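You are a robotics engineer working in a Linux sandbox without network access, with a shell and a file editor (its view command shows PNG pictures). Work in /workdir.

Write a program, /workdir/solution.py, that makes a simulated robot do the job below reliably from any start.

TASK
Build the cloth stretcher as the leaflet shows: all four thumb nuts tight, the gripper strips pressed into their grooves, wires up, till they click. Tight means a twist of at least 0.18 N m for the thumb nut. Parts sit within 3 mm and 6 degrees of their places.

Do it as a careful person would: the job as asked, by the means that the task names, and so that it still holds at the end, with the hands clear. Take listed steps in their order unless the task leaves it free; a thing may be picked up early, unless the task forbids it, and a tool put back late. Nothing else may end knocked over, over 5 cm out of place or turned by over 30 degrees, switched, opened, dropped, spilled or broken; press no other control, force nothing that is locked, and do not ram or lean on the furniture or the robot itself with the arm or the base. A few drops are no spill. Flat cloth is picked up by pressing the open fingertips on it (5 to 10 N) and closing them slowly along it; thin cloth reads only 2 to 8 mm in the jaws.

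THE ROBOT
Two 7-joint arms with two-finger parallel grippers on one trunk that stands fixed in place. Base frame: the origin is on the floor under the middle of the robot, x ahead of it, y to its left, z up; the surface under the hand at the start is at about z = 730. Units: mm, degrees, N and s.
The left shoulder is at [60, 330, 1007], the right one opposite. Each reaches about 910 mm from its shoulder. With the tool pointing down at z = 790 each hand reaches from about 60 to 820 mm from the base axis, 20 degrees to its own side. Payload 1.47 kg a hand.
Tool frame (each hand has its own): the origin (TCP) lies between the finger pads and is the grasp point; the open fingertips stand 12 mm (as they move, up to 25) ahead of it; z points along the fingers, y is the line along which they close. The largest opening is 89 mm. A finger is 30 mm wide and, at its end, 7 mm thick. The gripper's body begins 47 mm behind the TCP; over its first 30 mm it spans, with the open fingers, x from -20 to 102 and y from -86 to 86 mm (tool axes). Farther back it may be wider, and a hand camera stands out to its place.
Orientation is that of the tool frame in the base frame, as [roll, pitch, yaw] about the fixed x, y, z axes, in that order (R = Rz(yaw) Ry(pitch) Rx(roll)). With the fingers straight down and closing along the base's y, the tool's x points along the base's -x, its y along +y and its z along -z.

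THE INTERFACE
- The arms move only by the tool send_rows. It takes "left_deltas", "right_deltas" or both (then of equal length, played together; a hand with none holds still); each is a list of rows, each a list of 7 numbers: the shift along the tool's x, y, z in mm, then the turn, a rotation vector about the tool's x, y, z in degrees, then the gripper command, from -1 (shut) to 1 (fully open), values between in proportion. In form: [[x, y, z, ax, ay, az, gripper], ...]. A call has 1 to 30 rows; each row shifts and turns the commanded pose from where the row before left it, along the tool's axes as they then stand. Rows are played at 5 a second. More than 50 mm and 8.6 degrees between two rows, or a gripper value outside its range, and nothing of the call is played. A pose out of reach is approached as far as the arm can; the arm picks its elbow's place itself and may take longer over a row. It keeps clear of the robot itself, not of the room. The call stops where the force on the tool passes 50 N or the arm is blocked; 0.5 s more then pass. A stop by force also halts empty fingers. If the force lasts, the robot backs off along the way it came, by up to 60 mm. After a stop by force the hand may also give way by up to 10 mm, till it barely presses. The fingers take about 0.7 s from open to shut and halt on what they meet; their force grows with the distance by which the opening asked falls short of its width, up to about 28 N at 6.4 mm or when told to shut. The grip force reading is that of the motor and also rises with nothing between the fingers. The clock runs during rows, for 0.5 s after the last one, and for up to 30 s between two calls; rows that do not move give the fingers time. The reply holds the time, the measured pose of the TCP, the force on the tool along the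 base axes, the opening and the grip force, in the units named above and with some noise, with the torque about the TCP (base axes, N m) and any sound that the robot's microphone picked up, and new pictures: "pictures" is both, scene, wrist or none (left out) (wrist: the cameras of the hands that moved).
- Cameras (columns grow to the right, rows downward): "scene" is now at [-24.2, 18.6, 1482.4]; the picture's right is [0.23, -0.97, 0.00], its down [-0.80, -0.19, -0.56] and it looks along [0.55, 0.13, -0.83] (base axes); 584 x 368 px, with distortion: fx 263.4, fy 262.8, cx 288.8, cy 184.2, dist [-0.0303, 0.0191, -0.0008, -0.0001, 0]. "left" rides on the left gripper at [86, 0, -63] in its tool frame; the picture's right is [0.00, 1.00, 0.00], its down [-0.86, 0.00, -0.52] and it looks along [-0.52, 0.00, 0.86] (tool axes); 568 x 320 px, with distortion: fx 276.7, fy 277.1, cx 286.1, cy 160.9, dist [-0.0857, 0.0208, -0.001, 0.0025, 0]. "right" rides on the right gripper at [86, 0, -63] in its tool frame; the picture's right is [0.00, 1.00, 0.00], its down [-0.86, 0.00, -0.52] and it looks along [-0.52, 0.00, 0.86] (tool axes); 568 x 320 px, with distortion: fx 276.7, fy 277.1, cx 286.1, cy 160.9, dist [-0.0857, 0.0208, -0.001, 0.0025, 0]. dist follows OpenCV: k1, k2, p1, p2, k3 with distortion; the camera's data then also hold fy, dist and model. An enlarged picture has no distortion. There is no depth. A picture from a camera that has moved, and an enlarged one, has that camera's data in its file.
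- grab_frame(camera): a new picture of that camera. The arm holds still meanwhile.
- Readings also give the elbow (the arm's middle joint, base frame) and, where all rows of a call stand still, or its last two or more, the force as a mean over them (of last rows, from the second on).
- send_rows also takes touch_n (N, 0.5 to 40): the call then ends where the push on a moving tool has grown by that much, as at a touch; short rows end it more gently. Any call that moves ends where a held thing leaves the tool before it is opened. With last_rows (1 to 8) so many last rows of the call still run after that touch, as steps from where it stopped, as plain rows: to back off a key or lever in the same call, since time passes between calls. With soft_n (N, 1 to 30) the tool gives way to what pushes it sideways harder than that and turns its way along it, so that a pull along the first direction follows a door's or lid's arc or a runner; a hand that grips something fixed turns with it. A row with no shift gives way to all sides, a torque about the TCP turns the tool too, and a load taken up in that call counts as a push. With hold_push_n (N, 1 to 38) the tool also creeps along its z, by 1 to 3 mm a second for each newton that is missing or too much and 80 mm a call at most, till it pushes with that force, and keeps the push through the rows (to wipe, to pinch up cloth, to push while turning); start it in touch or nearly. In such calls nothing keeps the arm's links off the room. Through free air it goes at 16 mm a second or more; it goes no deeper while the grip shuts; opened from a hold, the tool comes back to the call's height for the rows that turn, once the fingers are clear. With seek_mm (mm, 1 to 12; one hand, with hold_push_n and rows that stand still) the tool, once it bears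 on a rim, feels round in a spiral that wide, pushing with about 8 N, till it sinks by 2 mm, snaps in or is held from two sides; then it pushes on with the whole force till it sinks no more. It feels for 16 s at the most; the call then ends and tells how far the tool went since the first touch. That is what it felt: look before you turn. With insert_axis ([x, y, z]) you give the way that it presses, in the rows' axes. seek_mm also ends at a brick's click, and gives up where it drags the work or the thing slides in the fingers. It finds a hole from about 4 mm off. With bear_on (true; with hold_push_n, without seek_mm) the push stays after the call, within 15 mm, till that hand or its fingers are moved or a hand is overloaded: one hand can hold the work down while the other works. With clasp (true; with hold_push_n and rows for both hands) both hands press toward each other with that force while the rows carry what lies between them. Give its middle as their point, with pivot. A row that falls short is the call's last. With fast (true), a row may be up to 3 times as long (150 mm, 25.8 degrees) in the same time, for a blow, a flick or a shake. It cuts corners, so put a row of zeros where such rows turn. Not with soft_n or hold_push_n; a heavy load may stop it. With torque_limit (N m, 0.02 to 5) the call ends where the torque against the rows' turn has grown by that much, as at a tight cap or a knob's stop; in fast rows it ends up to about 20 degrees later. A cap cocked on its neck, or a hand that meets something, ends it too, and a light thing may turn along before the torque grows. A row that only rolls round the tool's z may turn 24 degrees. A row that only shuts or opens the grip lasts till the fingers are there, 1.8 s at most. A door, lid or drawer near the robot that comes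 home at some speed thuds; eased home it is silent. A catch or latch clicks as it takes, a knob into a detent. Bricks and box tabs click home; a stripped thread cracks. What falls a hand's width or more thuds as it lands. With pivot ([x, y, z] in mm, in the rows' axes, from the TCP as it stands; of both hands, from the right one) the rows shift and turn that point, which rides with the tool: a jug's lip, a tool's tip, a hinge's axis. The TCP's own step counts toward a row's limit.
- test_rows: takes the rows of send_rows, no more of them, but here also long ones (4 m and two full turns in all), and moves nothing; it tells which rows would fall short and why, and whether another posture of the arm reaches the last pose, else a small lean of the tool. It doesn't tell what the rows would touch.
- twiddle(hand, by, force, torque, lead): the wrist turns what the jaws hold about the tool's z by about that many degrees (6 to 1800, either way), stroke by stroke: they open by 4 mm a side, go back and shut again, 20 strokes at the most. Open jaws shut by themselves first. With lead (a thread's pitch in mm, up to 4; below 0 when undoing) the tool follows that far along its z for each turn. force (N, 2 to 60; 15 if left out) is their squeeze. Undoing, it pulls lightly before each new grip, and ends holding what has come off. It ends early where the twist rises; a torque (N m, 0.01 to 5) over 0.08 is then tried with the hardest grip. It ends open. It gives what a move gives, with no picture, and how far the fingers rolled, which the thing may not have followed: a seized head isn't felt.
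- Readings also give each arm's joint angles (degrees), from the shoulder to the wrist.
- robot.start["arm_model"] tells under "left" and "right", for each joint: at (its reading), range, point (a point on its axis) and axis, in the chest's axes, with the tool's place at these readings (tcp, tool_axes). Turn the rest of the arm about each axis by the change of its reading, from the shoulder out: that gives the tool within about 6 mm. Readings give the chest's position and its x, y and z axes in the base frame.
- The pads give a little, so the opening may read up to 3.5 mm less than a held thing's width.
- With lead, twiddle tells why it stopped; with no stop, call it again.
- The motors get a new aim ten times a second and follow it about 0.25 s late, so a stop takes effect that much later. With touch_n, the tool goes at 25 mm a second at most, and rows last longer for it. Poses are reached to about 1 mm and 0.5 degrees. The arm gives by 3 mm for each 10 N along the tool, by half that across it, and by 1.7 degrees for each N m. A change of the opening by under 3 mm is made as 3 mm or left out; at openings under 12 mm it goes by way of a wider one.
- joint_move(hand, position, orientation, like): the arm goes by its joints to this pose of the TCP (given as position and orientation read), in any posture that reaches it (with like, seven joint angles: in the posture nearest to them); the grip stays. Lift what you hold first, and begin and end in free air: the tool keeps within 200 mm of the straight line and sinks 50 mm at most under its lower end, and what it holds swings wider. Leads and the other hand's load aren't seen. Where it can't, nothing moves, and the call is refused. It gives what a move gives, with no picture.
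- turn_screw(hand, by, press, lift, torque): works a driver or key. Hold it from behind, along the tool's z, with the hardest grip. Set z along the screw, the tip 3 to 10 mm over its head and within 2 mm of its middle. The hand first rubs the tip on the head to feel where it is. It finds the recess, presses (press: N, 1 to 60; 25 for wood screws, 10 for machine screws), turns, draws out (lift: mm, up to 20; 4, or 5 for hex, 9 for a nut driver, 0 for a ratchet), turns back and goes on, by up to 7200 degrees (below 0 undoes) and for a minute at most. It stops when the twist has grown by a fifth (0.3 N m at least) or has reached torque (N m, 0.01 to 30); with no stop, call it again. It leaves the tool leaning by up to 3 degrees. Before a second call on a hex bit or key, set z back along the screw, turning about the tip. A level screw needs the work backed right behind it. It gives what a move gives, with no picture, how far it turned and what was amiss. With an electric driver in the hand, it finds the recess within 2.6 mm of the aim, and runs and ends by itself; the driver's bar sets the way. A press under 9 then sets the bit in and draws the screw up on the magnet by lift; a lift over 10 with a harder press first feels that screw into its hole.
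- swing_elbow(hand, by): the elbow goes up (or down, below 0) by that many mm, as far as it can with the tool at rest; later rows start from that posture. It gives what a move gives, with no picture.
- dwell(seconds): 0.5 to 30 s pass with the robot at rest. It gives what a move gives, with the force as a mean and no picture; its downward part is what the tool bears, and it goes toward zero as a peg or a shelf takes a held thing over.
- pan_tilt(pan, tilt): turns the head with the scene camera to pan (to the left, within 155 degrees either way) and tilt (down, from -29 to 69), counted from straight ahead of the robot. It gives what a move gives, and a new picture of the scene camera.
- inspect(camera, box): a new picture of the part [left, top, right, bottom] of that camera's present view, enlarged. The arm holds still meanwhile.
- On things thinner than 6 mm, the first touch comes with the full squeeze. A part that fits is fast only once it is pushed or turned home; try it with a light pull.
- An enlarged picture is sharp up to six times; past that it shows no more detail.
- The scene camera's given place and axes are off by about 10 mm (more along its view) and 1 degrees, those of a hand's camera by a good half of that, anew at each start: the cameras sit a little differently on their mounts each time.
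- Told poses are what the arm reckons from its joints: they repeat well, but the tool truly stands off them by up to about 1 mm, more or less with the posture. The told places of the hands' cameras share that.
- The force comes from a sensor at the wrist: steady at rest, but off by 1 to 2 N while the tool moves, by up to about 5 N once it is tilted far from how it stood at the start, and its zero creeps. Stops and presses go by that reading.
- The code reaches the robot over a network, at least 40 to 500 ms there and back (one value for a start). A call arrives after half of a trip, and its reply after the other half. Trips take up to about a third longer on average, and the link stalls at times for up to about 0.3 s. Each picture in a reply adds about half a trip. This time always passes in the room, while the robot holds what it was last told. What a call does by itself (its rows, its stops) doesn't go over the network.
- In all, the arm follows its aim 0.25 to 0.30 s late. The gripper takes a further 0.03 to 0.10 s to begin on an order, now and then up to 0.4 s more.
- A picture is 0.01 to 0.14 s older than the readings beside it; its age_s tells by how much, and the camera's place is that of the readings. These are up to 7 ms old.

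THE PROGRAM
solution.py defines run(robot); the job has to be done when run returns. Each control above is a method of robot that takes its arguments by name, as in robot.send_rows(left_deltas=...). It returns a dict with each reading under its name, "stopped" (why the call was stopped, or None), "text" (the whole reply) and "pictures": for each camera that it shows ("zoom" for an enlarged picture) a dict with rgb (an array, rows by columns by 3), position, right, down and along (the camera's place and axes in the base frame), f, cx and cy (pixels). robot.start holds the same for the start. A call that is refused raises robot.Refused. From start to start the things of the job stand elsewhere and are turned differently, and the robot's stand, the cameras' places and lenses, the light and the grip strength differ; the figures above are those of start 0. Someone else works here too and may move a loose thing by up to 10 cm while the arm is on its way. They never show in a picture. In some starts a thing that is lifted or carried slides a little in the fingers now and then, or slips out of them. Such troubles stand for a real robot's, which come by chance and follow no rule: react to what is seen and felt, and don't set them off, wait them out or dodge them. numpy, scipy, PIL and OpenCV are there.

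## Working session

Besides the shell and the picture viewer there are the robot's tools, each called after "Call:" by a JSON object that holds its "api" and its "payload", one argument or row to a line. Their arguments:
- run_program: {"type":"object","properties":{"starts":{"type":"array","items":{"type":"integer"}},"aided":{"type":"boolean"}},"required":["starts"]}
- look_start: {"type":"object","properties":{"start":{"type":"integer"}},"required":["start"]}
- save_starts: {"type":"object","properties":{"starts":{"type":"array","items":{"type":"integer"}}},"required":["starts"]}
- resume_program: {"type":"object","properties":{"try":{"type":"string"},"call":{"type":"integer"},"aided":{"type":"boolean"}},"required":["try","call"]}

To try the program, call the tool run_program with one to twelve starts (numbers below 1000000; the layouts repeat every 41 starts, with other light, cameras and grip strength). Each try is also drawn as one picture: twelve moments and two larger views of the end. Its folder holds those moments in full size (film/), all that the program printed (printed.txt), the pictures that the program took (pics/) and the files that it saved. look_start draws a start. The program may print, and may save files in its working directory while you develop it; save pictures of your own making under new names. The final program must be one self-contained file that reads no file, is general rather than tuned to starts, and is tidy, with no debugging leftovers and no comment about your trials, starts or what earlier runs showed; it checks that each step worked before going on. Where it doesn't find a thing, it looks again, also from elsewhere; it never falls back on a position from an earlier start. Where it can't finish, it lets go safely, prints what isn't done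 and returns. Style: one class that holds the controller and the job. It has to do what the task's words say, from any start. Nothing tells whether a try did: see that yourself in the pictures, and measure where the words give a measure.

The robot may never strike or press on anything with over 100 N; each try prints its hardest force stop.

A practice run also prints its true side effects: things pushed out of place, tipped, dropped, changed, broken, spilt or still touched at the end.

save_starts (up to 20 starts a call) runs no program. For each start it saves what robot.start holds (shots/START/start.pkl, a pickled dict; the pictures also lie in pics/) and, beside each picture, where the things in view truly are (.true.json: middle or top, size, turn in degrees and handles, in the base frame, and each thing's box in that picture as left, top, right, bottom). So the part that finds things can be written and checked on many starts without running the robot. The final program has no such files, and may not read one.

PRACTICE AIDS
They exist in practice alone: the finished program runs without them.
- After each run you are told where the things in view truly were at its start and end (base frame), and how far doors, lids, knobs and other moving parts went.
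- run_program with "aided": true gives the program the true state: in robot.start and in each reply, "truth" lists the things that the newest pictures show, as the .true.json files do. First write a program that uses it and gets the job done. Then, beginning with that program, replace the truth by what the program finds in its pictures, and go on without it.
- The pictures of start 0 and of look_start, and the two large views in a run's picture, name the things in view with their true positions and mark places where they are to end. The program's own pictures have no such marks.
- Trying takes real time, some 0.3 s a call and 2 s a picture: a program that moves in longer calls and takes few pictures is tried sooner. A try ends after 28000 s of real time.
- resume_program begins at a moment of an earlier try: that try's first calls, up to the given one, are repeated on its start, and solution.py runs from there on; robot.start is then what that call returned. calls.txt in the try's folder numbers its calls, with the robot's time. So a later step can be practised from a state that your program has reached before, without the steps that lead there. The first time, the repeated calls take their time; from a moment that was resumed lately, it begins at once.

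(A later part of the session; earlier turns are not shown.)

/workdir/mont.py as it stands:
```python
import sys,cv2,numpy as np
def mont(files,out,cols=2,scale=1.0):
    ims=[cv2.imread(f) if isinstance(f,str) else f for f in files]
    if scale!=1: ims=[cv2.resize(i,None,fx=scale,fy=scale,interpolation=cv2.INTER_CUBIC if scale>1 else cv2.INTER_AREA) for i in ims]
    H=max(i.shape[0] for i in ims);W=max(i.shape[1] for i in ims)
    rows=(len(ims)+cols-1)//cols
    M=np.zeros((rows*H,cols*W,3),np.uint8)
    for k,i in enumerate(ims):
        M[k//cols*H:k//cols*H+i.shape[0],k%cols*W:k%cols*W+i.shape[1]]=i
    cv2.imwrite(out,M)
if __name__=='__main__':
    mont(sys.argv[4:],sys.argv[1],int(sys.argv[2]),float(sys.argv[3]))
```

View /workdir/v/a.png

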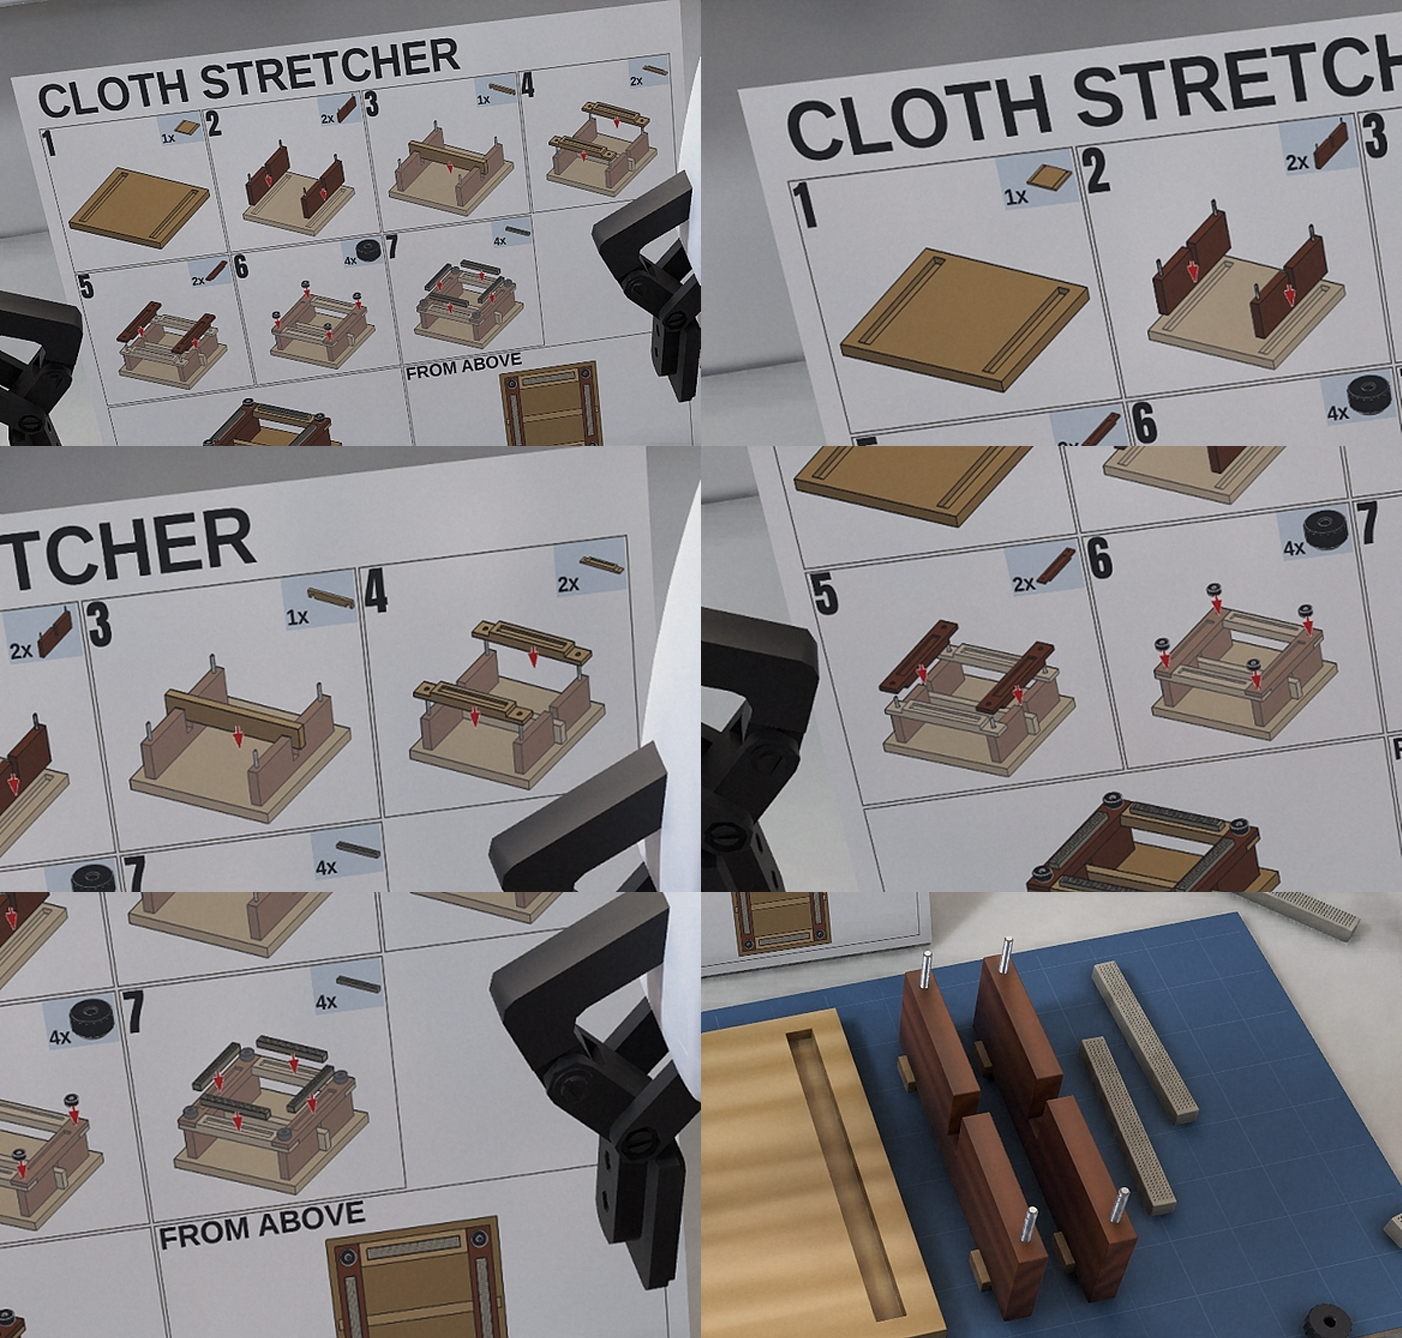

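```bash
cd /workdir; cat > truth.py <<'E'
import json
def truth(s):
    th={}
    for c in ['scene','left','right']:
        for t in json.load(open(f'/workdir/shots/{s}/pics/000_{c}.true.json'))['things']:
            th[(t['name'],tuple(t['centre']))]=t
    return list(th.values())
E
python3 - <<'E'
from truth import *
import pickle
for s in range(6,20):
    th=truth(s)
    st=pickle.load(open(f'shots/{s}/start.pkl','rb'))
    print('S',s,st['chest position'],st['head pan, tilt'],st['left_position'],st['right_position'])
    print('   ','; '.join(f"{t['name'].split()[-1] if 'rail' not in t['name'] else t['name'][0]+'rail'} {t['centre'][0]:.0f},{t['centre'][1]:.0f},{t['centre'][2]:.0f} y{t['yaw']:.0f}"+(f" T{t['tilt']}" if t['tilt'] else '') for t in th))
E
python3 mont.py v/a.png 3 0.8 $(for i in 2 3 4 5 6 7 8 9 10 11 12 13; do echo shots/$i/pics/000_scene.png; done)
```

```text
S 6 [-0.1, 0.1, 1007.0] [-4.1, 50.6] [409.4, 216.7, 1034.0] [441.2, -139.8, 1019.3]
    cheek 602,-138,788 y0; cheek 602,-192,788 y0; brace 602,211,756 y0; crail 811,416,745 y31 T3; crail 647,368,747 y-90; srail 572,368,747 y-90; srail 500,382,747 y85; nut 699,-487,737 y87; nut 681,-400,745 y107; nut 479,-309,745 y79; nut 788,-395,740 y-14 T29; strip 690,-248,746 y0; strip 690,-298,746 y0; strip 586,-331,746 y0; strip 572,-483,738 y160; base 612,40,747 y-90
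S 7 [0.1, 0.1, 1007.2] [2.6, 56.3] [453.6, 220.3, 1019.5] [438.9, -146.6, 1015.5]
    cheek 502,-88,788 y0; cheek 502,-142,788 y0; brace 502,261,756 y0; crail 706,474,745 y159 T3; crail 547,418,747 y-90; srail 472,418,747 y-90; srail 322,362,745 y90 T25; nut 319,-331,741 y118 T35; nut 332,-30,745 y-131; nut 318,-203,740 y157 T33; nut 611,-367,741 y165 T47; strip 590,-198,746 y0; strip 590,-248,746 y0; strip 383,-272,746 y-98; strip 576,-421,738 y8; base 512,90,747 y-90
S 8 [0.1, 0.3, 1007.0] [-4.3, 57.1] [364.1, 144.9, 1081.3] [435.0, -273.8, 1008.1]
    cheek 402,-188,788 y0; cheek 402,-242,788 y0; brace 402,161,756 y0; crail 598,287,746 y6 T3; crail 447,318,747 y-90; srail 372,318,747 y-90; srail 297,318,747 y-90; nut 503,-467,741 y-167 T47; nut 335,-376,745 y-118; nut 706,-322,737 y2; nut 616,-306,737 y-135; strip 490,-298,746 y0; strip 455,-345,746 y168; strip 210,-221,738 y88; strip 390,-482,743 y157 T8; base 412,-10,747 y-90
S 9 [0.1, -0.1, 1007.2] [5.0, 50.6] [393.9, 243.4, 1061.1] [435.6, -156.9, 1070.6]
    cheek 602,-88,788 y0; cheek 602,-142,788 y0; brace 602,261,756 y0; crail 816,424,745 y-24 T3; crail 646,438,747 y82; srail 572,418,747 y-90; srail 450,416,747 y-96; nut 504,-343,745 y-177; nut 562,-412,737 y-119; nut 452,-53,745 y86; nut 763,-123,745 y-75; strip 690,-198,746 y0; strip 641,-253,746 y169; strip 437,107,746 y-96; strip 408,-191,738 y-87 T90; base 612,90,747 y-90
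S 10 [0.0, 0.0, 1006.9] [2.1, 51.2] [440.2, 143.4, 998.8] [464.7, -227.3, 1006.1]
    cheek 602,-138,788 y0; cheek 602,-192,788 y0; brace 602,211,756 y0; crail 799,429,745 y-68 T6; crail 647,368,747 y-90; srail 589,432,747 y91; srail 460,447,747 y101; nut 542,-482,737 y-117; nut 804,-310,737 y-71; nut 633,-463,737 y66; nut 755,-162,745 y141; strip 716,-247,746 y179; strip 690,-298,746 y0; strip 514,-248,746 y0; strip 514,-298,746 y0; base 612,40,747 y-90
S 11 [-0.0, 0.0, 1007.0] [16.6, 52.7] [399.3, 418.2, 1034.4] [385.1, -71.9, 1055.5]
    cheek 602,12,788 y0; cheek 602,-42,788 y0; brace 602,361,756 y0; crail 722,518,747 y-90; crail 647,518,747 y-90; srail 568,581,747 y-91; srail 469,582,747 y-106; nut 413,-262,737 y-40; nut 590,-196,745 y158; nut 445,-7,745 y126; nut 644,-245,745 y-156; strip 690,-98,746 y0; strip 690,-148,746 y0; strip 408,192,738 y-95 T90; strip 478,-178,746 y-38; base 612,190,747 y-90
S 12 [0.0, 0.0, 1007.1] [15.0, 51.4] [304.0, 647.6, 1024.3] [490.0, -615.6, 1021.6]Traceback (most recent call last):
  File "<stdin>", line 7, in <module>
  File "<stdin>", line 7, in <genexpr>
KeyError: 'yaw'
```

View /workdir/v/a.png

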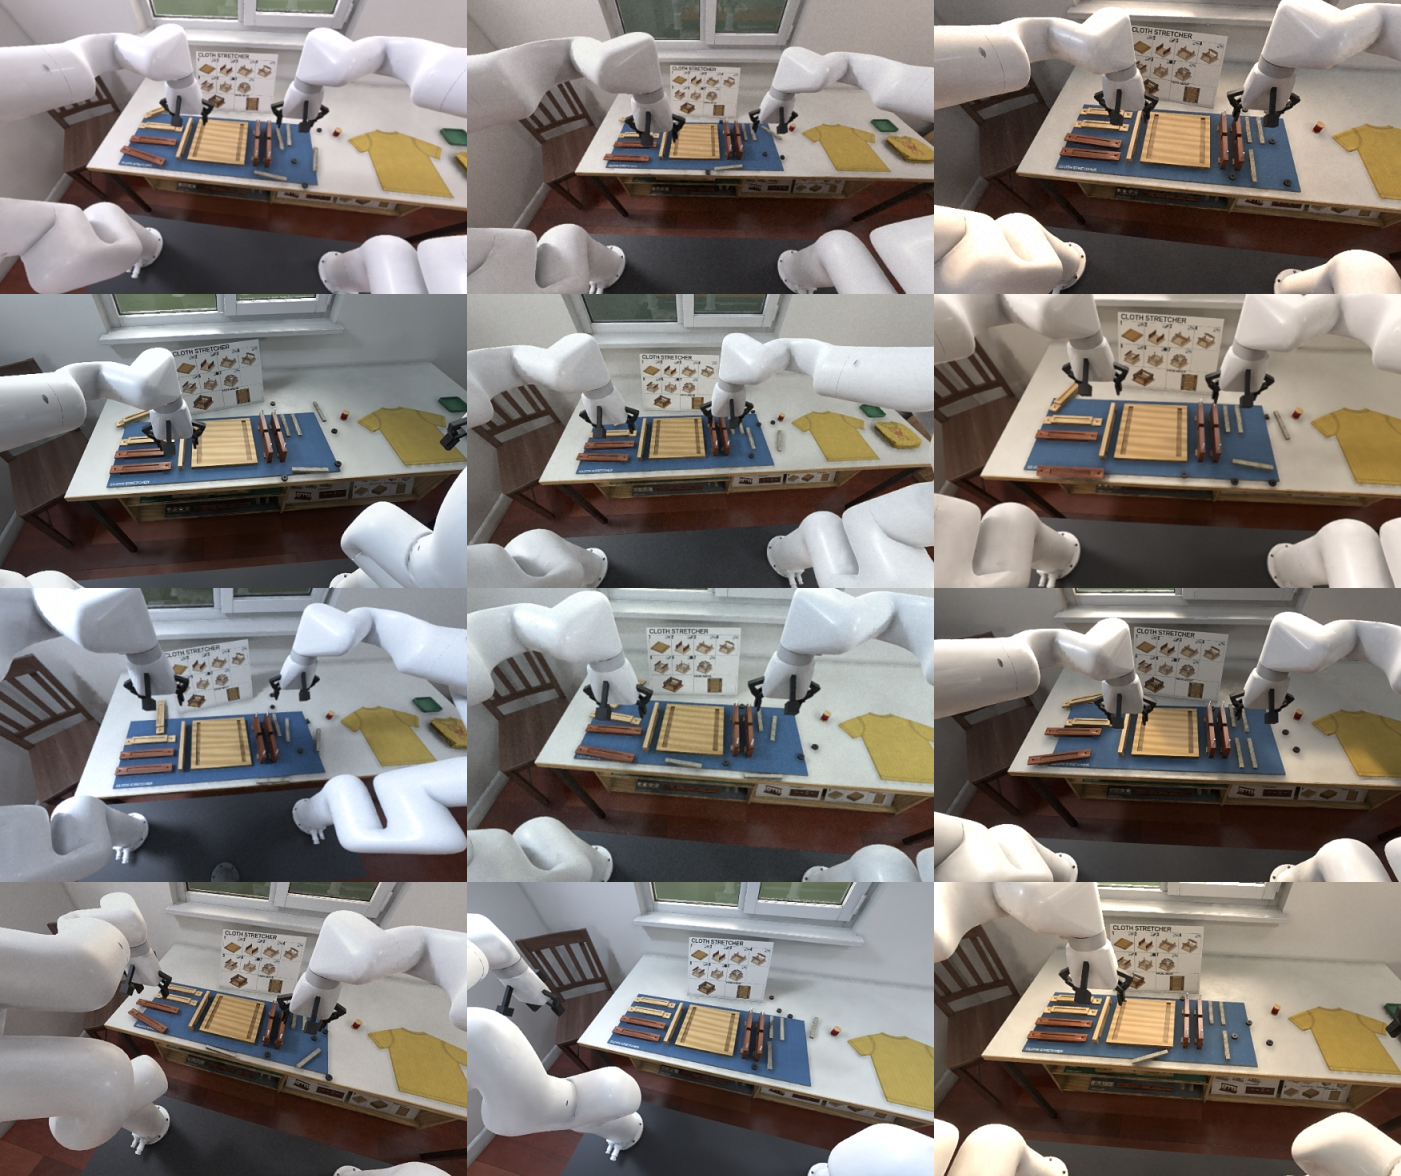

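```bash
cd /workdir; python3 - <<'E'
from truth import *
import pickle
for s in range(12,20):
    th=truth(s)
    st=pickle.load(open(f'shots/{s}/start.pkl','rb'))
    print('S',s,st['chest position'],st['chest axes'][0],st['head pan, tilt'],st['left_position'],st['left_orientation'],st['right_position'],st['right_orientation'])
    print('   ','; '.join(f"{t['name'].split()[-1] if 'rail' not in t['name'] else t['name'][0]+'rail'} {t['centre'][0]:.0f},{t['centre'][1]:.0f},{t['centre'][2]:.0f} y{t.get('yaw',999):.0f}"+(f" T{t['tilt']}" if t.get('tilt') else '') for t in th))
print(truth(12))
for s in range(20):
    st=pickle.load(open(f'shots/{s}/start.pkl','rb'))
    print(s,st['left_position'],st['left_orientation'],st['left_joint angles'],st['right_position'],st['right_orientation'],st['right_joint angles'], [round(st['pictures'][c]['f']) for c in ('scene','left','right')],st['pictures']['left']['rgb'].shape)
E

```

```text
S 12 [0.0, 0.0, 1007.1] [1.0, 0.0, 0.0] [15.0, 51.4] [304.0, 647.6, 1024.3] [-180.0, 0.1, -179.9] [490.0, -615.6, 1021.6] [180.0, 0.0, -180.0]
    cheek 552,-38,788 y0; cheek 552,-92,788 y0; brace 552,311,756 y0; crail 672,468,747 y-90; crail 597,468,747 y-90; srail 522,468,747 y-90; srail 447,468,747 y-90; nut 406,-86,745 y34; nut 862,-148,737 y-130; nut 741,-242,737 y-82; nut 768,-188,737 y63; strip 640,-148,746 y0; strip 640,-198,746 y0; strip 693,-352,738 y-15; strip 479,-145,746 y3; t-shirt 566,-710,732 y999
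S 13 [0.1, -0.1, 1006.9] [1.0, 0.0, 0.0] [4.3, 49.4] [419.4, 195.8, 1087.6] [-180.0, 0.0, 180.0] [386.0, -562.9, 1067.5] [180.0, 0.0, 180.0]
    cheek 652,-38,788 y0; cheek 652,-92,788 y0; brace 652,311,756 y0; crail 772,468,747 y-90; crail 697,468,747 y-90; srail 622,468,747 y-90; srail 547,468,747 y-90; nut 609,-237,745 y-142; nut 822,-22,745 y12; nut 690,-308,745 y157; nut 594,-377,737 y-135; strip 740,-148,746 y0; strip 740,-198,746 y0; strip 484,93,746 y114; strip 564,-198,746 y0; base 662,140,747 y-90
S 14 [-0.0, -0.1, 1006.9] [1.0, -0.0002, 0.0] [4.6, 54.5] [432.3, 165.7, 1034.9] [-180.0, 0.1, 179.9] [426.5, -180.1, 1036.5] [179.9, 0.0, -180.0]
    cheek 502,-138,788 y0; cheek 502,-192,788 y0; brace 502,211,756 y0; crail 737,448,739 y-68; crail 547,368,747 y-90; srail 472,368,747 y-90; srail 372,374,747 y-86; nut 451,-431,737 y40; nut 640,-372,745 y-91; nut 552,-331,745 y90; nut 440,-480,737 y-1; strip 590,-248,746 y0; strip 590,-298,746 y0; strip 352,-263,746 y88; strip 319,-59,743 y82 T20; base 512,40,747 y-90
S 15 [0.0, -0.0, 1007.0] [1.0, -0.0002, 0.0] [6.1, 55.3] [472.0, 250.3, 986.7] [180.0, 0.1, 180.0] [447.7, -119.2, 981.6] [180.0, 0.1, 179.9]
    cheek 502,-88,788 y0; cheek 502,-142,788 y0; brace 502,261,756 y0; crail 688,437,746 y61 T6; crail 547,418,747 y-90; srail 472,418,747 y-90; srail 386,445,747 y86; nut 720,-274,737 y-38; nut 381,-290,745 y63; nut 399,-369,741 y28 T45; nut 595,-348,745 y-10; strip 590,-198,746 y0; strip 590,-248,746 y0; strip 414,-198,746 y0; strip 329,-20,746 y110; base 512,90,747 y-90
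S 16 [-0.1, -0.1, 1006.8] [1.0, -0.0002, 0.0] [4.3, 50.2] [370.2, 278.3, 1087.3] [179.9, 0.0, -180.0] [493.8, -609.8, 1005.4] [-180.0, 0.0, -180.0]
    cheek 652,-38,788 y0; cheek 652,-92,788 y0; brace 652,311,756 y0; crail 772,468,747 y-90; crail 697,468,747 y-90; srail 622,468,747 y-90; srail 547,468,747 y-90; nut 498,-39,745 y-13; nut 865,-219,737 y-166; nut 555,-137,745 y-84; nut 759,-288,745 y32; strip 740,-148,746 y0; strip 740,-198,746 y0; strip 551,-379,738 y-163; strip 708,-302,746 y90; t-shirt 665,-710,732 y999
S 17 [0.1, -0.2, 1007.0] [1.0, -0.0002, 0.0] [-2.9, 48.5] [443.9, 130.8, 1036.0] [180.0, 0.0, -180.0] [439.3, -144.9, 1066.1] [179.9, 0.2, -179.9]
    cheek 652,-138,788 y0; cheek 652,-192,788 y0; brace 652,211,756 y0; crail 809,445,747 y-123; crail 697,368,747 y-90; srail 622,368,747 y-90; srail 547,368,747 y-90; nut 770,-442,737 y47; nut 776,-341,745 y-85; nut 706,-468,737 y143; nut 478,-351,745 y111; strip 740,-248,746 y0; strip 659,-320,746 y-178; strip 805,-383,746 y-3; strip 613,-456,742 y63 T4; base 662,40,747 y-90
S 18 [0.1, -0.0, 1006.8] [1.0, -0.0002, 0.0] [3.5, 55.2] [408.6, 217.2, 1087.4] [180.0, 0.0, 180.0] [372.2, -122.2, 1072.5] [-179.9, -0.1, -180.0]
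    cheek 502,-138,788 y0; cheek 502,-192,788 y0; brace 502,211,756 y0; crail 728,456,744 y150 T3; crail 547,368,747 y-90; srail 359,378,747 y90; srail 419,444,747 y-92; nut 625,-416,742 y54 T58; nut 400,-372,745 y80; nut 458,-246,745 y92; nut 416,-482,737 y75; strip 590,-248,746 y0; strip 590,-298,746 y0; strip 823,-236,738 y-58; strip 310,-298,738 y93; base 512,40,747 y-90
S 19 [-0.2, 0.1, 1007.0] [1.0, -0.0002, 0.0] [-3.1, 48.2] [448.5, 114.9, 983.7] [180.0, 0.0, 180.0] [536.9, -259.2, 982.6] [179.9, 0.0, 180.0]
    cheek 652,-188,788 y0; cheek 652,-242,788 y0; brace 652,161,756 y0; crail 772,318,747 y-90; crail 697,318,747 y-90; srail 622,318,747 y-90; srail 547,318,747 y-90; nut 610,-508,737 y-60; nut 598,-382,745 y-104; nut 807,-405,745 y-45; nut 599,-450,745 y-38; strip 740,-298,746 y0; strip 740,-348,746 y0; strip 533,-294,746 y-165; strip 499,-445,746 y-88; base 662,-10,747 y-90
[{'name': 'side cheek', 'centre': [552.0, -38.0, 788.0], 'size': [230.0, 18.0, 100.0], 'yaw': 0.0, 'tilt': 0, 'foot_top_z': [738.0, 838.0]}, {'name': 'side cheek', 'centre': [552.0, -92.0, 788.0], 'size': [230.0, 18.0, 100.0], 'yaw': 0.0, 'tilt': 0, 'foot_top_z': [738.0, 838.0]}, {'name': 'brace', 'centre': [552.0, 311.0, 756.0], 'size': [250.0, 16.0, 36.0], 'yaw': 0.0, 'tilt': 0, 'foot_top_z': [738.0, 774.0]}, {'name': 'cross rail', 'centre': [672.0, 468.0, 747.0], 'size': [236.0, 36.0, 18.0], 'yaw': -90.0, 'tilt': 0, 'foot_top_z': [738.0, 756.0]}, {'name': 'cross rail', 'centre': [597.0, 468.0, 747.0], 'size': [236.0, 36.0, 18.0], 'yaw': -90.0, 'tilt': 0, 'foot_top_z': [738.0, 756.0]}, {'name': 'side rail', 'centre': [522.0, 468.0, 747.0], 'size': [236.0, 36.0, 18.0], 'yaw': -90.0, 'tilt': 0, 'foot_top_z': [738.0, 756.0]}, {'name': 'side rail', 'centre': [447.0, 468.0, 747.0], 'size':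 [236.0, 36.0, 18.0], 'yaw': -90.0, 'tilt': 0, 'foot_top_z': [738.0, 756.0]}, {'name': 'thumb nut', 'centre': [406.0, -86.0, 745.0], 'size': [26.0, 26.0, 14.0], 'yaw': 34.0, 'tilt': 0, 'foot_top_z': [738.0, 752.0]}, {'name': 'thumb nut', 'centre': [862.0, -148.0, 737.0], 'size': [26.0, 26.0, 14.0], 'yaw': -130.0, 'tilt': 0, 'foot_top_z': [730.0, 744.0], 'box': [508, 256, 524, 268]}, {'name': 'thumb nut', 'centre': [741.0, -242.0, 737.0], 'size': [26.0, 26.0, 14.0], 'yaw': -82.0, 'tilt': 0, 'foot_top_z': [730.0, 744.0], 'box': [488, 213, 506, 227]}, {'name': 'thumb nut', 'centre': [768.0, -188.0, 737.0], 'size': [26.0, 26.0, 14.0], 'yaw': 63.0, 'tilt': 0, 'foot_top_z': [730.0, 744.0], 'box': [509, 222, 527, 237]}, {'name': 'gripper strip', 'centre': [640.0, -148.0, 746.0], 'size': [140.0, 16.0, 16.0], 'yaw': 0.0, 'tilt': 0, 'foot_top_z': [738.0, 753.0], 'box': [550, 154, 582, 210]}, {'name': 'gripper strip', 'centre': [640.0, -198.0, 746.0], 'size': [140.0, 16.0, 16.0], 'yaw': 0.0, 'tilt': 0, 'foot_top_z': [738.0, 753.0], 'box': [524, 132, 581, 210]}, {'name': 'gripper strip', 'centre': [693.0, -352.0, 738.0], 'size': [140.0, 16.0, 16.0], 'yaw': -15.0, 'tilt': 0, 'foot_top_z': [730.0, 745.0], 'box': [428, 161, 476, 224]}, {'name': 'gripper strip', 'centre': [479.0, -145.0, 746.0], 'size': [140.0, 16.0, 16.0], 'yaw': 3.0, 'tilt': 0, 'foot_top_z': [738.0, 753.0]}, {'name': 'yellow t-shirt', 'centre': [566.0, -710.0, 732.0], 'corners': [[653.0, -919.0, 733.0], [653.0, -501.0, 733.0], [384.0, -576.0, 735.0], [383.0, -845.0, 732.0]], 'top_z': 738.0, 'own_corners': [[383.0, -845.0, 732.0], [384.0, -576.0, 735.0], [653.0, -501.0, 733.0], [653.0, -919.0, 733.0]], 'lies_open': 1.0, 'neck': [726.0, -710.0, 732.0], 'box': [86, -12, 366, 219]}]
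0 [445.8, 322.1, 999.5] [-179.9, -0.1, -179.8] [-58.2, -28.9, 50.2, 128.1, 23.0, 72.9, 161.2] [382.7, -84.1, 1069.2] [-180.0, 0.0, 179.9] [45.8, -14.4, -7.4, 115.0, -1.8, 79.2, -140.9] [263, 277, 277] (320, 568, 3)
1 [435.0, 158.2, 1047.7] [179.9, 0.2, -179.8] [39.9, -13.5, -13.5, 117.4, -3.4, 75.6, -152.2] [410.2, -214.6, 1065.9] [-180.0, 0.1, 180.0] [78.7, -34.2, -45.2, 120.8, -23.6, 85.2, -139.0] [278, 277, 277] (320, 568, 3)
2 [417.9, 198.9, 1029.6] [-180.0, 0.0, 180.0] [38.4, -19.7, -15.8, 125.6, -5.5, 73.5, -154.9] [439.8, -144.1, 1024.6] [-180.0, 0.0, 180.0] [83.4, -17.9, -50.6, 118.5, -14.3, 73.6, -141.7] [242, 277, 277] (320, 568, 3)
3 [366.5, 137.2, 1080.9] [179.9, 0.0, 179.9] [61.3, -24.9, -22.9, 120.2, -9.5, 83.1, -138.5] [484.2, -246.5, 1014.6] [180.0, 0.0, 179.9] [96.9, -36.3, -68.6, 116.4, -34.0, 80.5, -140.8] [222, 277, 277] (320, 568, 3)
4 [429.0, 174.0, 1003.3] [-179.9, 0.0, 180.0] [38.9, -15.0, -14.4, 126.0, -3.9, 68.6, -153.6] [431.4, -167.9, 1035.5] [-180.0, 0.1, -179.9] [82.5, -24.0, -49.6, 120.0, -18.6, 76.8, -140.2] [290, 277, 277] (320, 568, 3)
5 [446.3, 123.0, 987.4] [180.0, -0.1, -179.9] [40.4, -6.8, -11.7, 120.8, -1.5, 65.8, -150.5] [330.9, -625.0, 1051.5] [-179.9, -0.1, 180.0] [-55.9, -15.4, 7.5, 118.9, 2.0, 76.5, 130.8] [299, 277, 277] (320, 568, 3)
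6 [409.4, 216.7, 1034.0] [180.0, 0.0, -180.0] [37.6, -22.8, -16.5, 127.3, -6.5, 74.7, -155.9] [441.2, -139.8, 1019.3] [-180.0, 0.0, 180.0] [83.3, -16.6, -50.8, 118.7, -13.5, 72.5, -142.1] [242, 277, 277] (320, 568, 3)
7 [453.6, 220.3, 1019.5] [-180.0, -0.1, -180.0] [75.7, -23.2, -51.6, 121.5, -18.7, 74.2, -148.3] [438.9, -146.6, 1015.5] [-180.0, 0.0, 179.9] [83.3, -18.2, -51.0, 120.1, -14.8, 72.3, -141.6] [297, 277, 277] (320, 568, 3)
8 [364.1, 144.9, 1081.3] [179.9, 0.0, 179.9] [61.5, -26.3, -23.3, 121.0, -10.2, 83.6, -138.5] [435.0, -273.8, 1008.1] [-179.8, 0.0, -179.9] [84.4, -44.3, -57.6, 126.5, -36.6, 82.9, -138.8] [228, 277, 277] (320, 568, 3)
9 [393.9, 243.4, 1061.1] [-180.0, 0.0, -180.0] [35.5, -27.5, -16.4, 126.4, -7.6, 80.3, -157.8] [435.6, -156.9, 1070.6] [-179.9, 0.0, 179.9] [85.7, -22.0, -50.4, 112.7, -17.0, 82.1, -140.0] [294, 277, 277] (320, 568, 3)
10 [440.2, 143.4, 998.8] [-180.0, -0.1, -179.9] [39.9, -10.1, -12.8, 122.2, -2.4, 67.8, -151.8] [464.7, -227.3, 1006.1] [-179.9, 0.1, 180.0] [91.8, -32.4, -64.1, 120.9, -29.8, 76.6, -140.7] [296, 277, 277] (320, 568, 3)
11 [399.3, 418.2, 1034.4] [-179.9, 0.0, 180.0] [-55.0, -30.5, 32.1, 129.4, 16.2, 77.7, 149.9] [385.1, -71.9, 1055.5] [-179.9, 0.1, -180.0] [41.0, -12.5, -2.2, 115.6, -0.6, 76.9, -141.0] [251, 277, 277] (320, 568, 3)
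12 [304.0, 647.6, 1024.3] [-180.0, 0.1, -179.9] [-32.3, -15.9, -17.9, 123.1, -5.0, 72.1, 132.1] [490.0, -615.6, 1021.6] [180.0, 0.0, -180.0] [-12.2, 8.0, -23.1, 98.9, 3.3, 73.7, 144.0] [244, 277, 277] (320, 568, 3)
13 [419.4, 195.8, 1087.6] [-180.0, 0.0, 180.0] [80.2, -29.1, -45.4, 114.8, -20.4, 86.8, -140.1] [386.0, -562.9, 1067.5] [180.0, 0.0, 180.0] [-46.5, -15.5, 9.5, 116.2, 2.6, 79.1, 142.2] [298, 277, 277] (320, 568, 3)
14 [432.3, 165.7, 1034.9] [-180.0, 0.1, 179.9] [39.6, -14.4, -14.1, 120.3, -3.7, 73.7, -153.1] [426.5, -180.1, 1036.5] [179.9, 0.0, -180.0] [81.8, -26.9, -49.0, 121.3, -20.4, 77.9, -139.5] [253, 277, 277] (320, 568, 3)
15 [472.0, 250.3, 986.7] [180.0, 0.1, 180.0] [88.2, -30.7, -65.8, 123.2, -29.3, 72.8, -144.8] [447.7, -119.2, 981.6] [180.0, 0.1, 179.9] [31.8, -5.9, -3.1, 121.1, -0.4, 64.8, -151.1] [225, 277, 277] (320, 568, 3)
16 [370.2, 278.3, 1087.3] [179.9, 0.0, -180.0] [62.8, -42.3, -34.9, 124.9, -22.7, 91.8, -145.2] [493.8, -609.8, 1005.4] [-180.0, 0.0, -180.0] [3.2, 9.7, -38.9, 101.3, 6.4, 71.3, 142.5] [297, 277, 277] (320, 568, 3)
17 [443.9, 130.8, 1036.0] [180.0, 0.0, -180.0] [51.3, -9.8, -22.1, 115.3, -3.8, 73.8, -149.4] [439.3, -144.9, 1066.1] [179.9, 0.2, -179.9] [86.8, -19.8, -51.4, 112.2, -15.6, 80.6, -140.5] [283, 277, 277] (320, 568, 3)
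18 [408.6, 217.2, 1087.4] [180.0, 0.0, 180.0] [52.9, -24.9, -27.3, 118.2, -11.2, 84.4, -151.1] [372.2, -122.2, 1072.5] [-179.9, -0.1, -180.0] [61.8, -22.1, -22.8, 119.5, -8.5, 81.3, -138.2] [227, 277, 277] (320, 568, 3)
19 [448.5, 114.9, 983.7] [180.0, 0.0, 180.0] [26.1, -5.5, 2.8, 120.3, 0.3, 65.2, -151.2] [536.9, -259.2, 982.6] [179.9, 0.0, 180.0] [-71.9, 20.6, 89.1, 111.4, -21.9, 69.6, -154.9] [288, 277, 277] (320, 568, 3)
```

```bash
cd /workdir; cat > kin0.py <<'E'
import numpy as np,pickle
from scipy.spatial.transform import Rotation as Rot
def fk(m,q,links=False):
    R=np.eye(3);t=np.zeros(3);P=[];A=[]
    for i in range(7):
        p=R@np.array(m['point'][i])+t;a=R@np.array(m['axis'][i]);a/=np.linalg.norm(a)
        P.append(p);A.append(a)
        r=Rot.from_rotvec(a*np.radians(q[i]-m['at'][i])).as_matrix()
        R=r@R;t=r@(t-p)+p
    return R@np.array(m['tcp'])+t,R@np.array(m['tool_axes']).T,np.array(P),np.array(A)
if __name__=='__main__':
    np.set_printoptions(precision=2,suppress=True,linewidth=160)
    s0=pickle.load(open('shots/0/start.pkl','rb'))
    for h in('left','right'):
        m=s0['arm_model'][h]
        p,R,P,A=fk(m,np.zeros(7));print(h,p,'\n',R,'\n',np.c_[P,A])
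        for s in range(1,8):
            s1=pickle.load(open(f'shots/{s}/start.pkl','rb'))
            p,R,P,A=fk(m,s1[h+'_joint angles']);print(p+s1['chest position']-s1[h+'_position'],end=' ')
        print()
        print([(q,round(float(np.linalg.norm(fk(m,[0,0,0,q,0,0,0])[2][5]-m['point'][1])),1)) for q in range(-3,181,10)])
E
python3 kin0.py
```

```text
left [-41.04 329.95 882.22] 
 [[-1. -0.  0.]
 [ 0. -1. -0.]
 [ 0. -0.  1.]] 
 [[ 60.   330.     0.     0.     0.    -1.  ]
 [ 60.   330.     0.    -0.     1.     0.  ]
 [ 60.02 330.   293.03   0.    -0.    -1.  ]
 [112.53 330.   292.95  -0.     1.     0.  ]
 [ 34.99 330.01 635.36   0.     0.    -1.  ]
 [ 34.99 330.01 635.36   0.     1.     0.  ]
 [-41.06 329.96 732.42  -0.     0.    -1.  ]]
[ 0.09 -0.07  0.25] [-0.07  0.57  0.1 ] [ 0.13  0.3  -0.29] [-0.42 -0.64 -0.08] [ 0.53 -0.18  0.35] [-0.25  0.03  0.01] [ 0.4  -0.03  0.67] 
[(-3, 632.3), (7, 642.5), (17, 647.8), (27, 648.3), (37, 643.8), (47, 634.5), (57, 620.4), (67, 601.6), (77, 578.3), (87, 550.6), (97, 518.8), (107, 483.1), (117, 443.8), (127, 401.3), (137, 355.8), (147, 307.8), (157, 257.8), (167, 206.4), (177, 154.5)]
right [ -40.94 -329.99  882.35] 
 [[-1. -0.  0.]
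 [ 0. -1.  0.]
 [ 0.  0.  1.]] 
 [[  60.   -330.      0.      0.      0.      1.  ]
 [  60.   -330.      0.      0.      1.      0.  ]
 [  59.99 -330.    292.98   -0.     -0.      1.  ]
 [ 112.46 -330.03  292.96    0.      1.     -0.  ]
 [  34.92 -329.99  635.53    0.     -0.      1.  ]
 [  34.92 -329.99  635.53   -0.      1.     -0.  ]
 [ -40.98 -330.01  732.55    0.      0.      1.  ]]
[ 0.01  0.11 -0.36] [-0.7   0.69 -0.1 ] [-0.15 -0.11 -0.05] [-0.2  -0.55 -0.69] [ 0.38  0.78 -0.76] [-0.07 -0.29 -0.5 ] [-0.25 -0.01 -0.29] 
[(-3, 632.5), (7, 642.7), (17, 648.0), (27, 648.4), (37, 644.0), (47, 634.7), (57, 620.5), (67, 601.7), (77, 578.4), (87, 550.7), (97, 518.9), (107, 483.2), (117, 443.9), (127, 401.3), (137, 355.8), (147, 307.8), (157, 257.8), (167, 206.4), (177, 154.5)]
```

```bash
cd /workdir; cat > dev.py <<'E'
import numpy as np, pickle, os, time
from scipy.spatial.transform import Rotation as Rot
np.set_printoptions(precision=2,suppress=True,linewidth=170)
def T(R=np.eye(3),p=(0,0,0)):
    M=np.eye(4);M[:3,:3]=R;M[:3,3]=p;return M
def rv(v): return Rot.from_rotvec(np.radians(v)).as_matrix()
def down(p,az=180,tilt=(0,0,0)):
    "az: azimuth of the camera side; tilt: rotvec in tool axes"
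    return T(rv([0,0,az-180])@np.diag([-1.,1,-1])@rv(tilt),p)
def inv(M): return T(M[:3,:3].T,-M[:3,:3].T@M[:3,3])
class Dev:
    def __init__(s,robot):
        s.r=robot;s.last=robot.start;s.grip={'left':1.,'right':1.};s.log=[]
    def upd(s,r):
        if 'left_position' in r or 'right_position' in r: s.last={**s.last,**r}
        return r
    def pose(s,h): return T(Rot.from_euler('xyz',s.last[h+'_orientation'],degrees=True).as_matrix(),s.last[h+'_position'])
    def rows(s,h,goals,step=45,turn=8,start=None):
        A=s.pose(h) if start is None else start;rows=[]
        for B in goals:
            w=Rot.from_matrix(A[:3,:3].T@B[:3,:3]).as_rotvec()
            n=max(1,int(np.ceil(max(np.linalg.norm(B[:3,3]-A[:3,3])/step,np.degrees(np.linalg.norm(w))/turn))))
            for k in range(n):
                R=A[:3,:3]@Rot.from_rotvec(w*k/n).as_matrix()
                rows.append([*map(float,R.T@(B[:3,3]-A[:3,3])/n),*map(float,np.degrees(w)/n),s.grip[h]])
            A=B
        return rows
    def send(s,h,rows,**o):
        for i in range(0,len(rows),30):
            r=s.upd(s.r.send_rows(**{h+'_deltas':rows[i:i+30]},**o))
            if r['stopped']: print('STOP',r['stopped']);break
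        return r
    def go(s,h,*goals,step=45,turn=8,**o):
        return s.send(h,s.rows(h,goals,step,turn),**o)
    def err(s,h,G):
        P=s.pose(h);return P[:3,3]-G[:3,3],np.degrees(Rot.from_matrix(G[:3,:3].T@P[:3,:3]).as_rotvec())
    def jaws(s,h,w,n=1):
        s.grip[h]=float(np.clip(w/44.5-1,-1,1));return s.send(h,[[0,0,0,0,0,0,s.grip[h]]]*n)
    def pic(s,h,box=None,tag=''):
        if box is None: r=s.upd(s.r.grab_frame(camera=h));p=r['pictures'][h]
        else: r=s.upd(s.r.inspect(camera=h,box=[int(b) for b in box]));p=r['pictures']['zoom']
        s.log.append(dict(tag=tag,hand=h,pic=p,pose=s.pose(h) if h!='scene' else None,truth=r.get('truth'),last={k:v for k,v in s.last.items() if k not in('pictures','truth','arm_model')}));return p
    def save(s,name): pickle.dump(s.log,open(name,'wb'))
    def show(s,h,t=''):
        L=s.last;print(t,'t',L['time_s'],L[h+'_position'],L[h+'_orientation'],'F',L[h+'_ft_force'],'Tq',L[h+'_torque'],'w',L[h+'_grip_width'],L[h+'_gripper_force'],'q',L[h+'_joint angles'])
E
cat > solution.py <<'E'
import sys,os,time
sys.path.insert(0,'/workdir')
from dev import *
def run(robot):
    print(os.getcwd(),os.listdir('.')); t0=time.time()
    d=Dev(robot)
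    r=d.go('right',down([300,-450,1000],170)); print(r['text']); print([k for k in r])
    print(d.err('right',down([300,-450,1000],170)))
    L='left'
    for k,(p,az,tl) in enumerate([([520,-60,950],170,(0,0,0)),([462,-60,950],120,(0,20,0)),([462,-40,900],90,(0,20,0)),([420,-60,950],30,(0,20,0)),([420,-60,950],-30,(0,10,0)),([420,0,950],-90,(0,10,0))]):
        G=down(p,az,tl)
        r=robot.test_rows(left_deltas=d.rows(L,[G],1000,1000)); print(r['text'] if k<2 else r['text'][:200],[k for k in r] if k==0 else '')
        d.go(L,G); print(d.err(L,G)); d.show(L)
        d.pic(L,tag='base'); d.pic(L,[142,40,426,200],tag='base')
    r=robot.grab_frame(camera='left'); print(r['text'],[k for k in r])
    r=robot.inspect(camera='left',box=[100,100,200,160]); print(r['text'],[k for k in r])
    d.save('log.pkl'); print(time.time()-t0)
E
```

```text
(no output)
```

Call:
{"api": "run_program", "payload": {
  "starts": [1],
  "aided": true
}}

```text
start 1: the program ran to its end; ended at 18 s after 27 calls; force stops 0; side effects: none; picture: runs/004_start1/film.png
truly, at the start (base frame, mm): side cheek middle [452.0, -238.0, 788.0], turned 0.0 degrees; side cheek middle [452.0, -292.0, 788.0], turned 0.0 degrees; brace middle [431.0, 111.0, 756.0], turned -4.0 degrees; cross rail middle [620.0, 286.0, 747.0], turned -117.0 degrees; cross rail middle [497.0, 268.0, 747.0], turned -90.0 degrees; side rail middle [422.0, 268.0, 747.0], turned -90.0 degrees; side rail middle [347.0, 268.0, 747.0], turned -90.0 degrees; thumb nut middle [279.0, -164.0, 745.0], turned 41.0 degrees; thumb nut middle [285.0, -413.0, 745.0], turned -169.0 degrees; thumb nut middle [285.0, -272.0, 745.0], turned 180.0 degrees; thumb nut middle [260.0, -331.0, 737.0], turned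 75.0 degrees; gripper strip middle [457.0, -353.0, 746.0], turned -2.0 degrees; gripper strip middle [521.0, -391.0, 746.0], turned 2.0 degrees; gripper strip middle [641.0, -540.0, 738.0], turned -139.0 degrees; gripper strip middle [353.0, -551.0, 743.0], turned -75.0 degrees; stretcher base middle [462.0, -60.0, 747.0], turned -90.0 degrees
truly, at the end (base frame, mm): side cheek middle [452.0, -238.0, 788.0], turned 0.0 degrees; side cheek middle [452.0, -292.0, 788.0], turned 0.0 degrees; brace middle [431.0, 111.0, 756.0], turned -4.0 degrees; cross rail middle [620.0, 286.0, 747.0], turned -117.0 degrees; cross rail middle [497.0, 268.0, 747.0], turned -90.0 degrees; side rail middle [422.0, 268.0, 747.0], turned -90.0 degrees; side rail middle [347.0, 268.0, 747.0], turned -90.0 degrees; thumb nut middle [279.0, -164.0, 745.0], turned 41.0 degrees; thumb nut middle [285.0, -413.0, 745.0], turned -169.0 degrees; thumb nut middle [285.0, -272.0, 745.0], turned 180.0 degrees; thumb nut middle [260.0, -331.0, 737.0], turned 75.0 degrees; gripper strip middle [457.0, -353.0, 746.0], turned -2.0 degrees; gripper strip middle [521.0, -391.0, 746.0], turned 2.0 degrees; gripper strip middle [641.0, -540.0, 738.0], turned -139.0 degrees; gripper strip middle [353.0, -551.0, 743.0], turned -75.0 degrees; stretcher base middle [462.0, -60.0, 747.0], turned -90.0 degrees
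', 'left_joint angles', 'left_elbow', 'right_position', 'right_orientation', 'right_ft_force', 'right_torque', 'right_grip_width', 'right_gripper_force', 'right_joint angles', 'right_elbow', "right joints allow a turn about the tool's z of", 'chest position', 'chest axes', 'head pan, tilt', 'truth', 'pictures']
(array([-1.2,  0.2, -0.3]), array([-0.1,  0.1, -0.1]))
every row is in reach ['stopped', 'text', 'every row is in reach', 'truth', 'pictures']
(array([0.6, 0.6, 0.8]), array([ 0. ,  0.1, -0.2]))
 t 4.5 [520.6, -59.4, 950.8] [-180.0, -0.1, 170.2] F [-0.1, -0.1, -0.1] Tq [0.0, -0.02, 0.0] w 88.8 0.1 q [44.2, 27.0, -5.2, 83.5, 2.5, 69.7, -151.2]
every row is in reach 
(array([-0.2, -0.2, -1.6]), array([-0.13, -0.  ,  0.09]))
 t 7.7 [461.8, -60.2, 948.4] [179.9, -20.0, 119.9] F [0.1, 0.1, 0.0] Tq [-0.02, 0.01, 0.02] w 88.8 0.1 q [15.4, 49.5, 57.3, 64.0, -38.4, 105.1, -175.3]
left hand would fall short: row 1 (row 1: joint 7 at its end (1 is at the shoulder); short by 24.0 mm and 13.0 degrees; another posture of the arm reaches the last pose) 
(array([-0.6, -9.1, 21.5]), array([  4.5 ,  -0.19, -12.69]))
 t 9.4 [461.4, -49.1, 921.5] [179.9, -19.8, 103.5] F [-0.2, 0.2, -0.3] Tq [-0.02, -0.02, -0.01] w 88.8 0.1 q [8.1, 84.7, 111.5, 71.6, -90.1, 131.8, -175.3]
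left hand would fall short: row 1 (row 1: joint 7 at its end (1 is at the shoulder); short by 51.0 mm and 73.0 degrees; another posture of the arm reaches the last pose) 
(array([ 41.5,  11. , -28.4]), array([ 25.02,  -0.03, -69.18]))
 t 10.6 [461.5, -49.0, 921.6] [179.9, -19.9, 103.6] F [0.1, 0.2, 0.1] Tq [-0.03, 0.0, 0.0] w 88.8 0.0 q [8.1, 84.6, 111.4, 71.5, -90.0, 131.8, -175.3]
left hand would fall short: row 1 (row 1: joint 7 at its end (1 is at the shoulder); short by 52.0 mm and 133.0 degrees; another posture of the arm reaches the last pose) 
(array([ 41.5,  11. , -28.4]), array([  34.44,    5.06, -129.15]))
 t 11.9 [461.5, -49.0, 921.6] [179.9, -19.9, 103.6] F [0.0, 0.1, 0.0] Tq [-0.01, -0.01, 0.0] w 88.8 0.1 q [8.1, 84.6, 111.4, 71.5, -90.0, 131.8, -175.3]
every row is in reach 
(array([ 0.2, -0.2, -0.3]), array([-0.18,  0.  , -0.1 ]))
 t 17.1 [420.2, -0.2, 949.7] [179.8, -10.0, -89.9] F [-0.1, -0.1, 0.1] Tq [0.0, -0.02, 0.0] w 88.8 0.0 q [-23.1, 98.6, 121.7, 114.6, -84.5, 112.3, 0.8]
taken ['stopped', 'text', 'taken', 'truth', 'pictures']
5.09 times; it has an f, cx and cy of its own ['stopped', 'text', '5.09 times; it has an f, cx and cy of its own', 'truth', 'pictures']
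7.272934436798096
```

```bash
cd /workdir; head -c 1500 runs/004_start1/printed.txt; ls runs/004_start1 . ; python3 mont.py v/a.png 3 0.8 $(ls runs/004_start1/pics/*.png | grep -v 000_ | head -12)
```

```text
/workdir/runs/004_start1 ['.link', 'solution.py', 'printed.txt', 'pics']
time_s: 1.8
left_position: [434.9, 158.3, 1047.7]
left_orientation: [179.9, 0.2, -179.8]
left_ft_force: [-0.1, 0.3, 0.3]
left_torque: [-0.05, -0.02, 0.01]
left_grip_width: 88.8
left_gripper_force: 0.1
left_joint angles: [39.9, -13.5, -13.5, 117.4, -3.4, 75.6, -152.3]
left_elbow: [54.1, 351.1, 1304.1]
right_position: [298.8, -449.8, 999.7]
right_orientation: [179.9, -0.1, 170.1]
right_ft_force: [0.2, 0.3, -0.2]
right_torque: [-0.04, 0.04, -0.01]
right_grip_width: 88.8
right_gripper_force: 0.1
right_joint angles: [46.1, -71.3, -44.1, 142.9, -41.8, 99.0, -149.1]
right_elbow: [-98.1, -546.9, 1136.0]
right joints allow a turn about the tool's z of: [360.0, -70.0]
chest position: [-0.0, 0.2, 1007.0]
chest axes: [[1.0, -0.0001, 0.0001], [0.0001, 1.0, -0.0001], [-0.0001, 0.0001, 1.0]]
head pan, tilt: [-13.7, 56.7]
['stopped', 'text', 'time_s', 'left_position', 'left_orientation', 'left_ft_force', 'left_torque', 'left_grip_width', 'left_gripper_force', 'left_joint angles', 'left_elbow', 'right_position', 'right_orientation', 'right_ft_force', 'right_torque', 'right_grip_width', 'right_gripper_force', 'right_joint angles', 'right_elbow', "right joints allow a turn about the tool's z of", 'chest position', 'chest axes', 'head pan, tilt', 'truth', 'pictures']
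(array([-1.2,  0.2, -0.3]), array([-0.1,  0.1, -0.1]))
every row is in reach ['stopped', 'text', 'every row is in reach', 'truth', 'pictures']
(array([0.6, 0.6.:
__pycache__
dev.py
kin0.py
mont.py
pics
runs
shots
solution.py
start0
truth.py
v

runs/004_start1:
calls.txt
film
film.png
log.pkl
pics
printed.txt
solution.py
```

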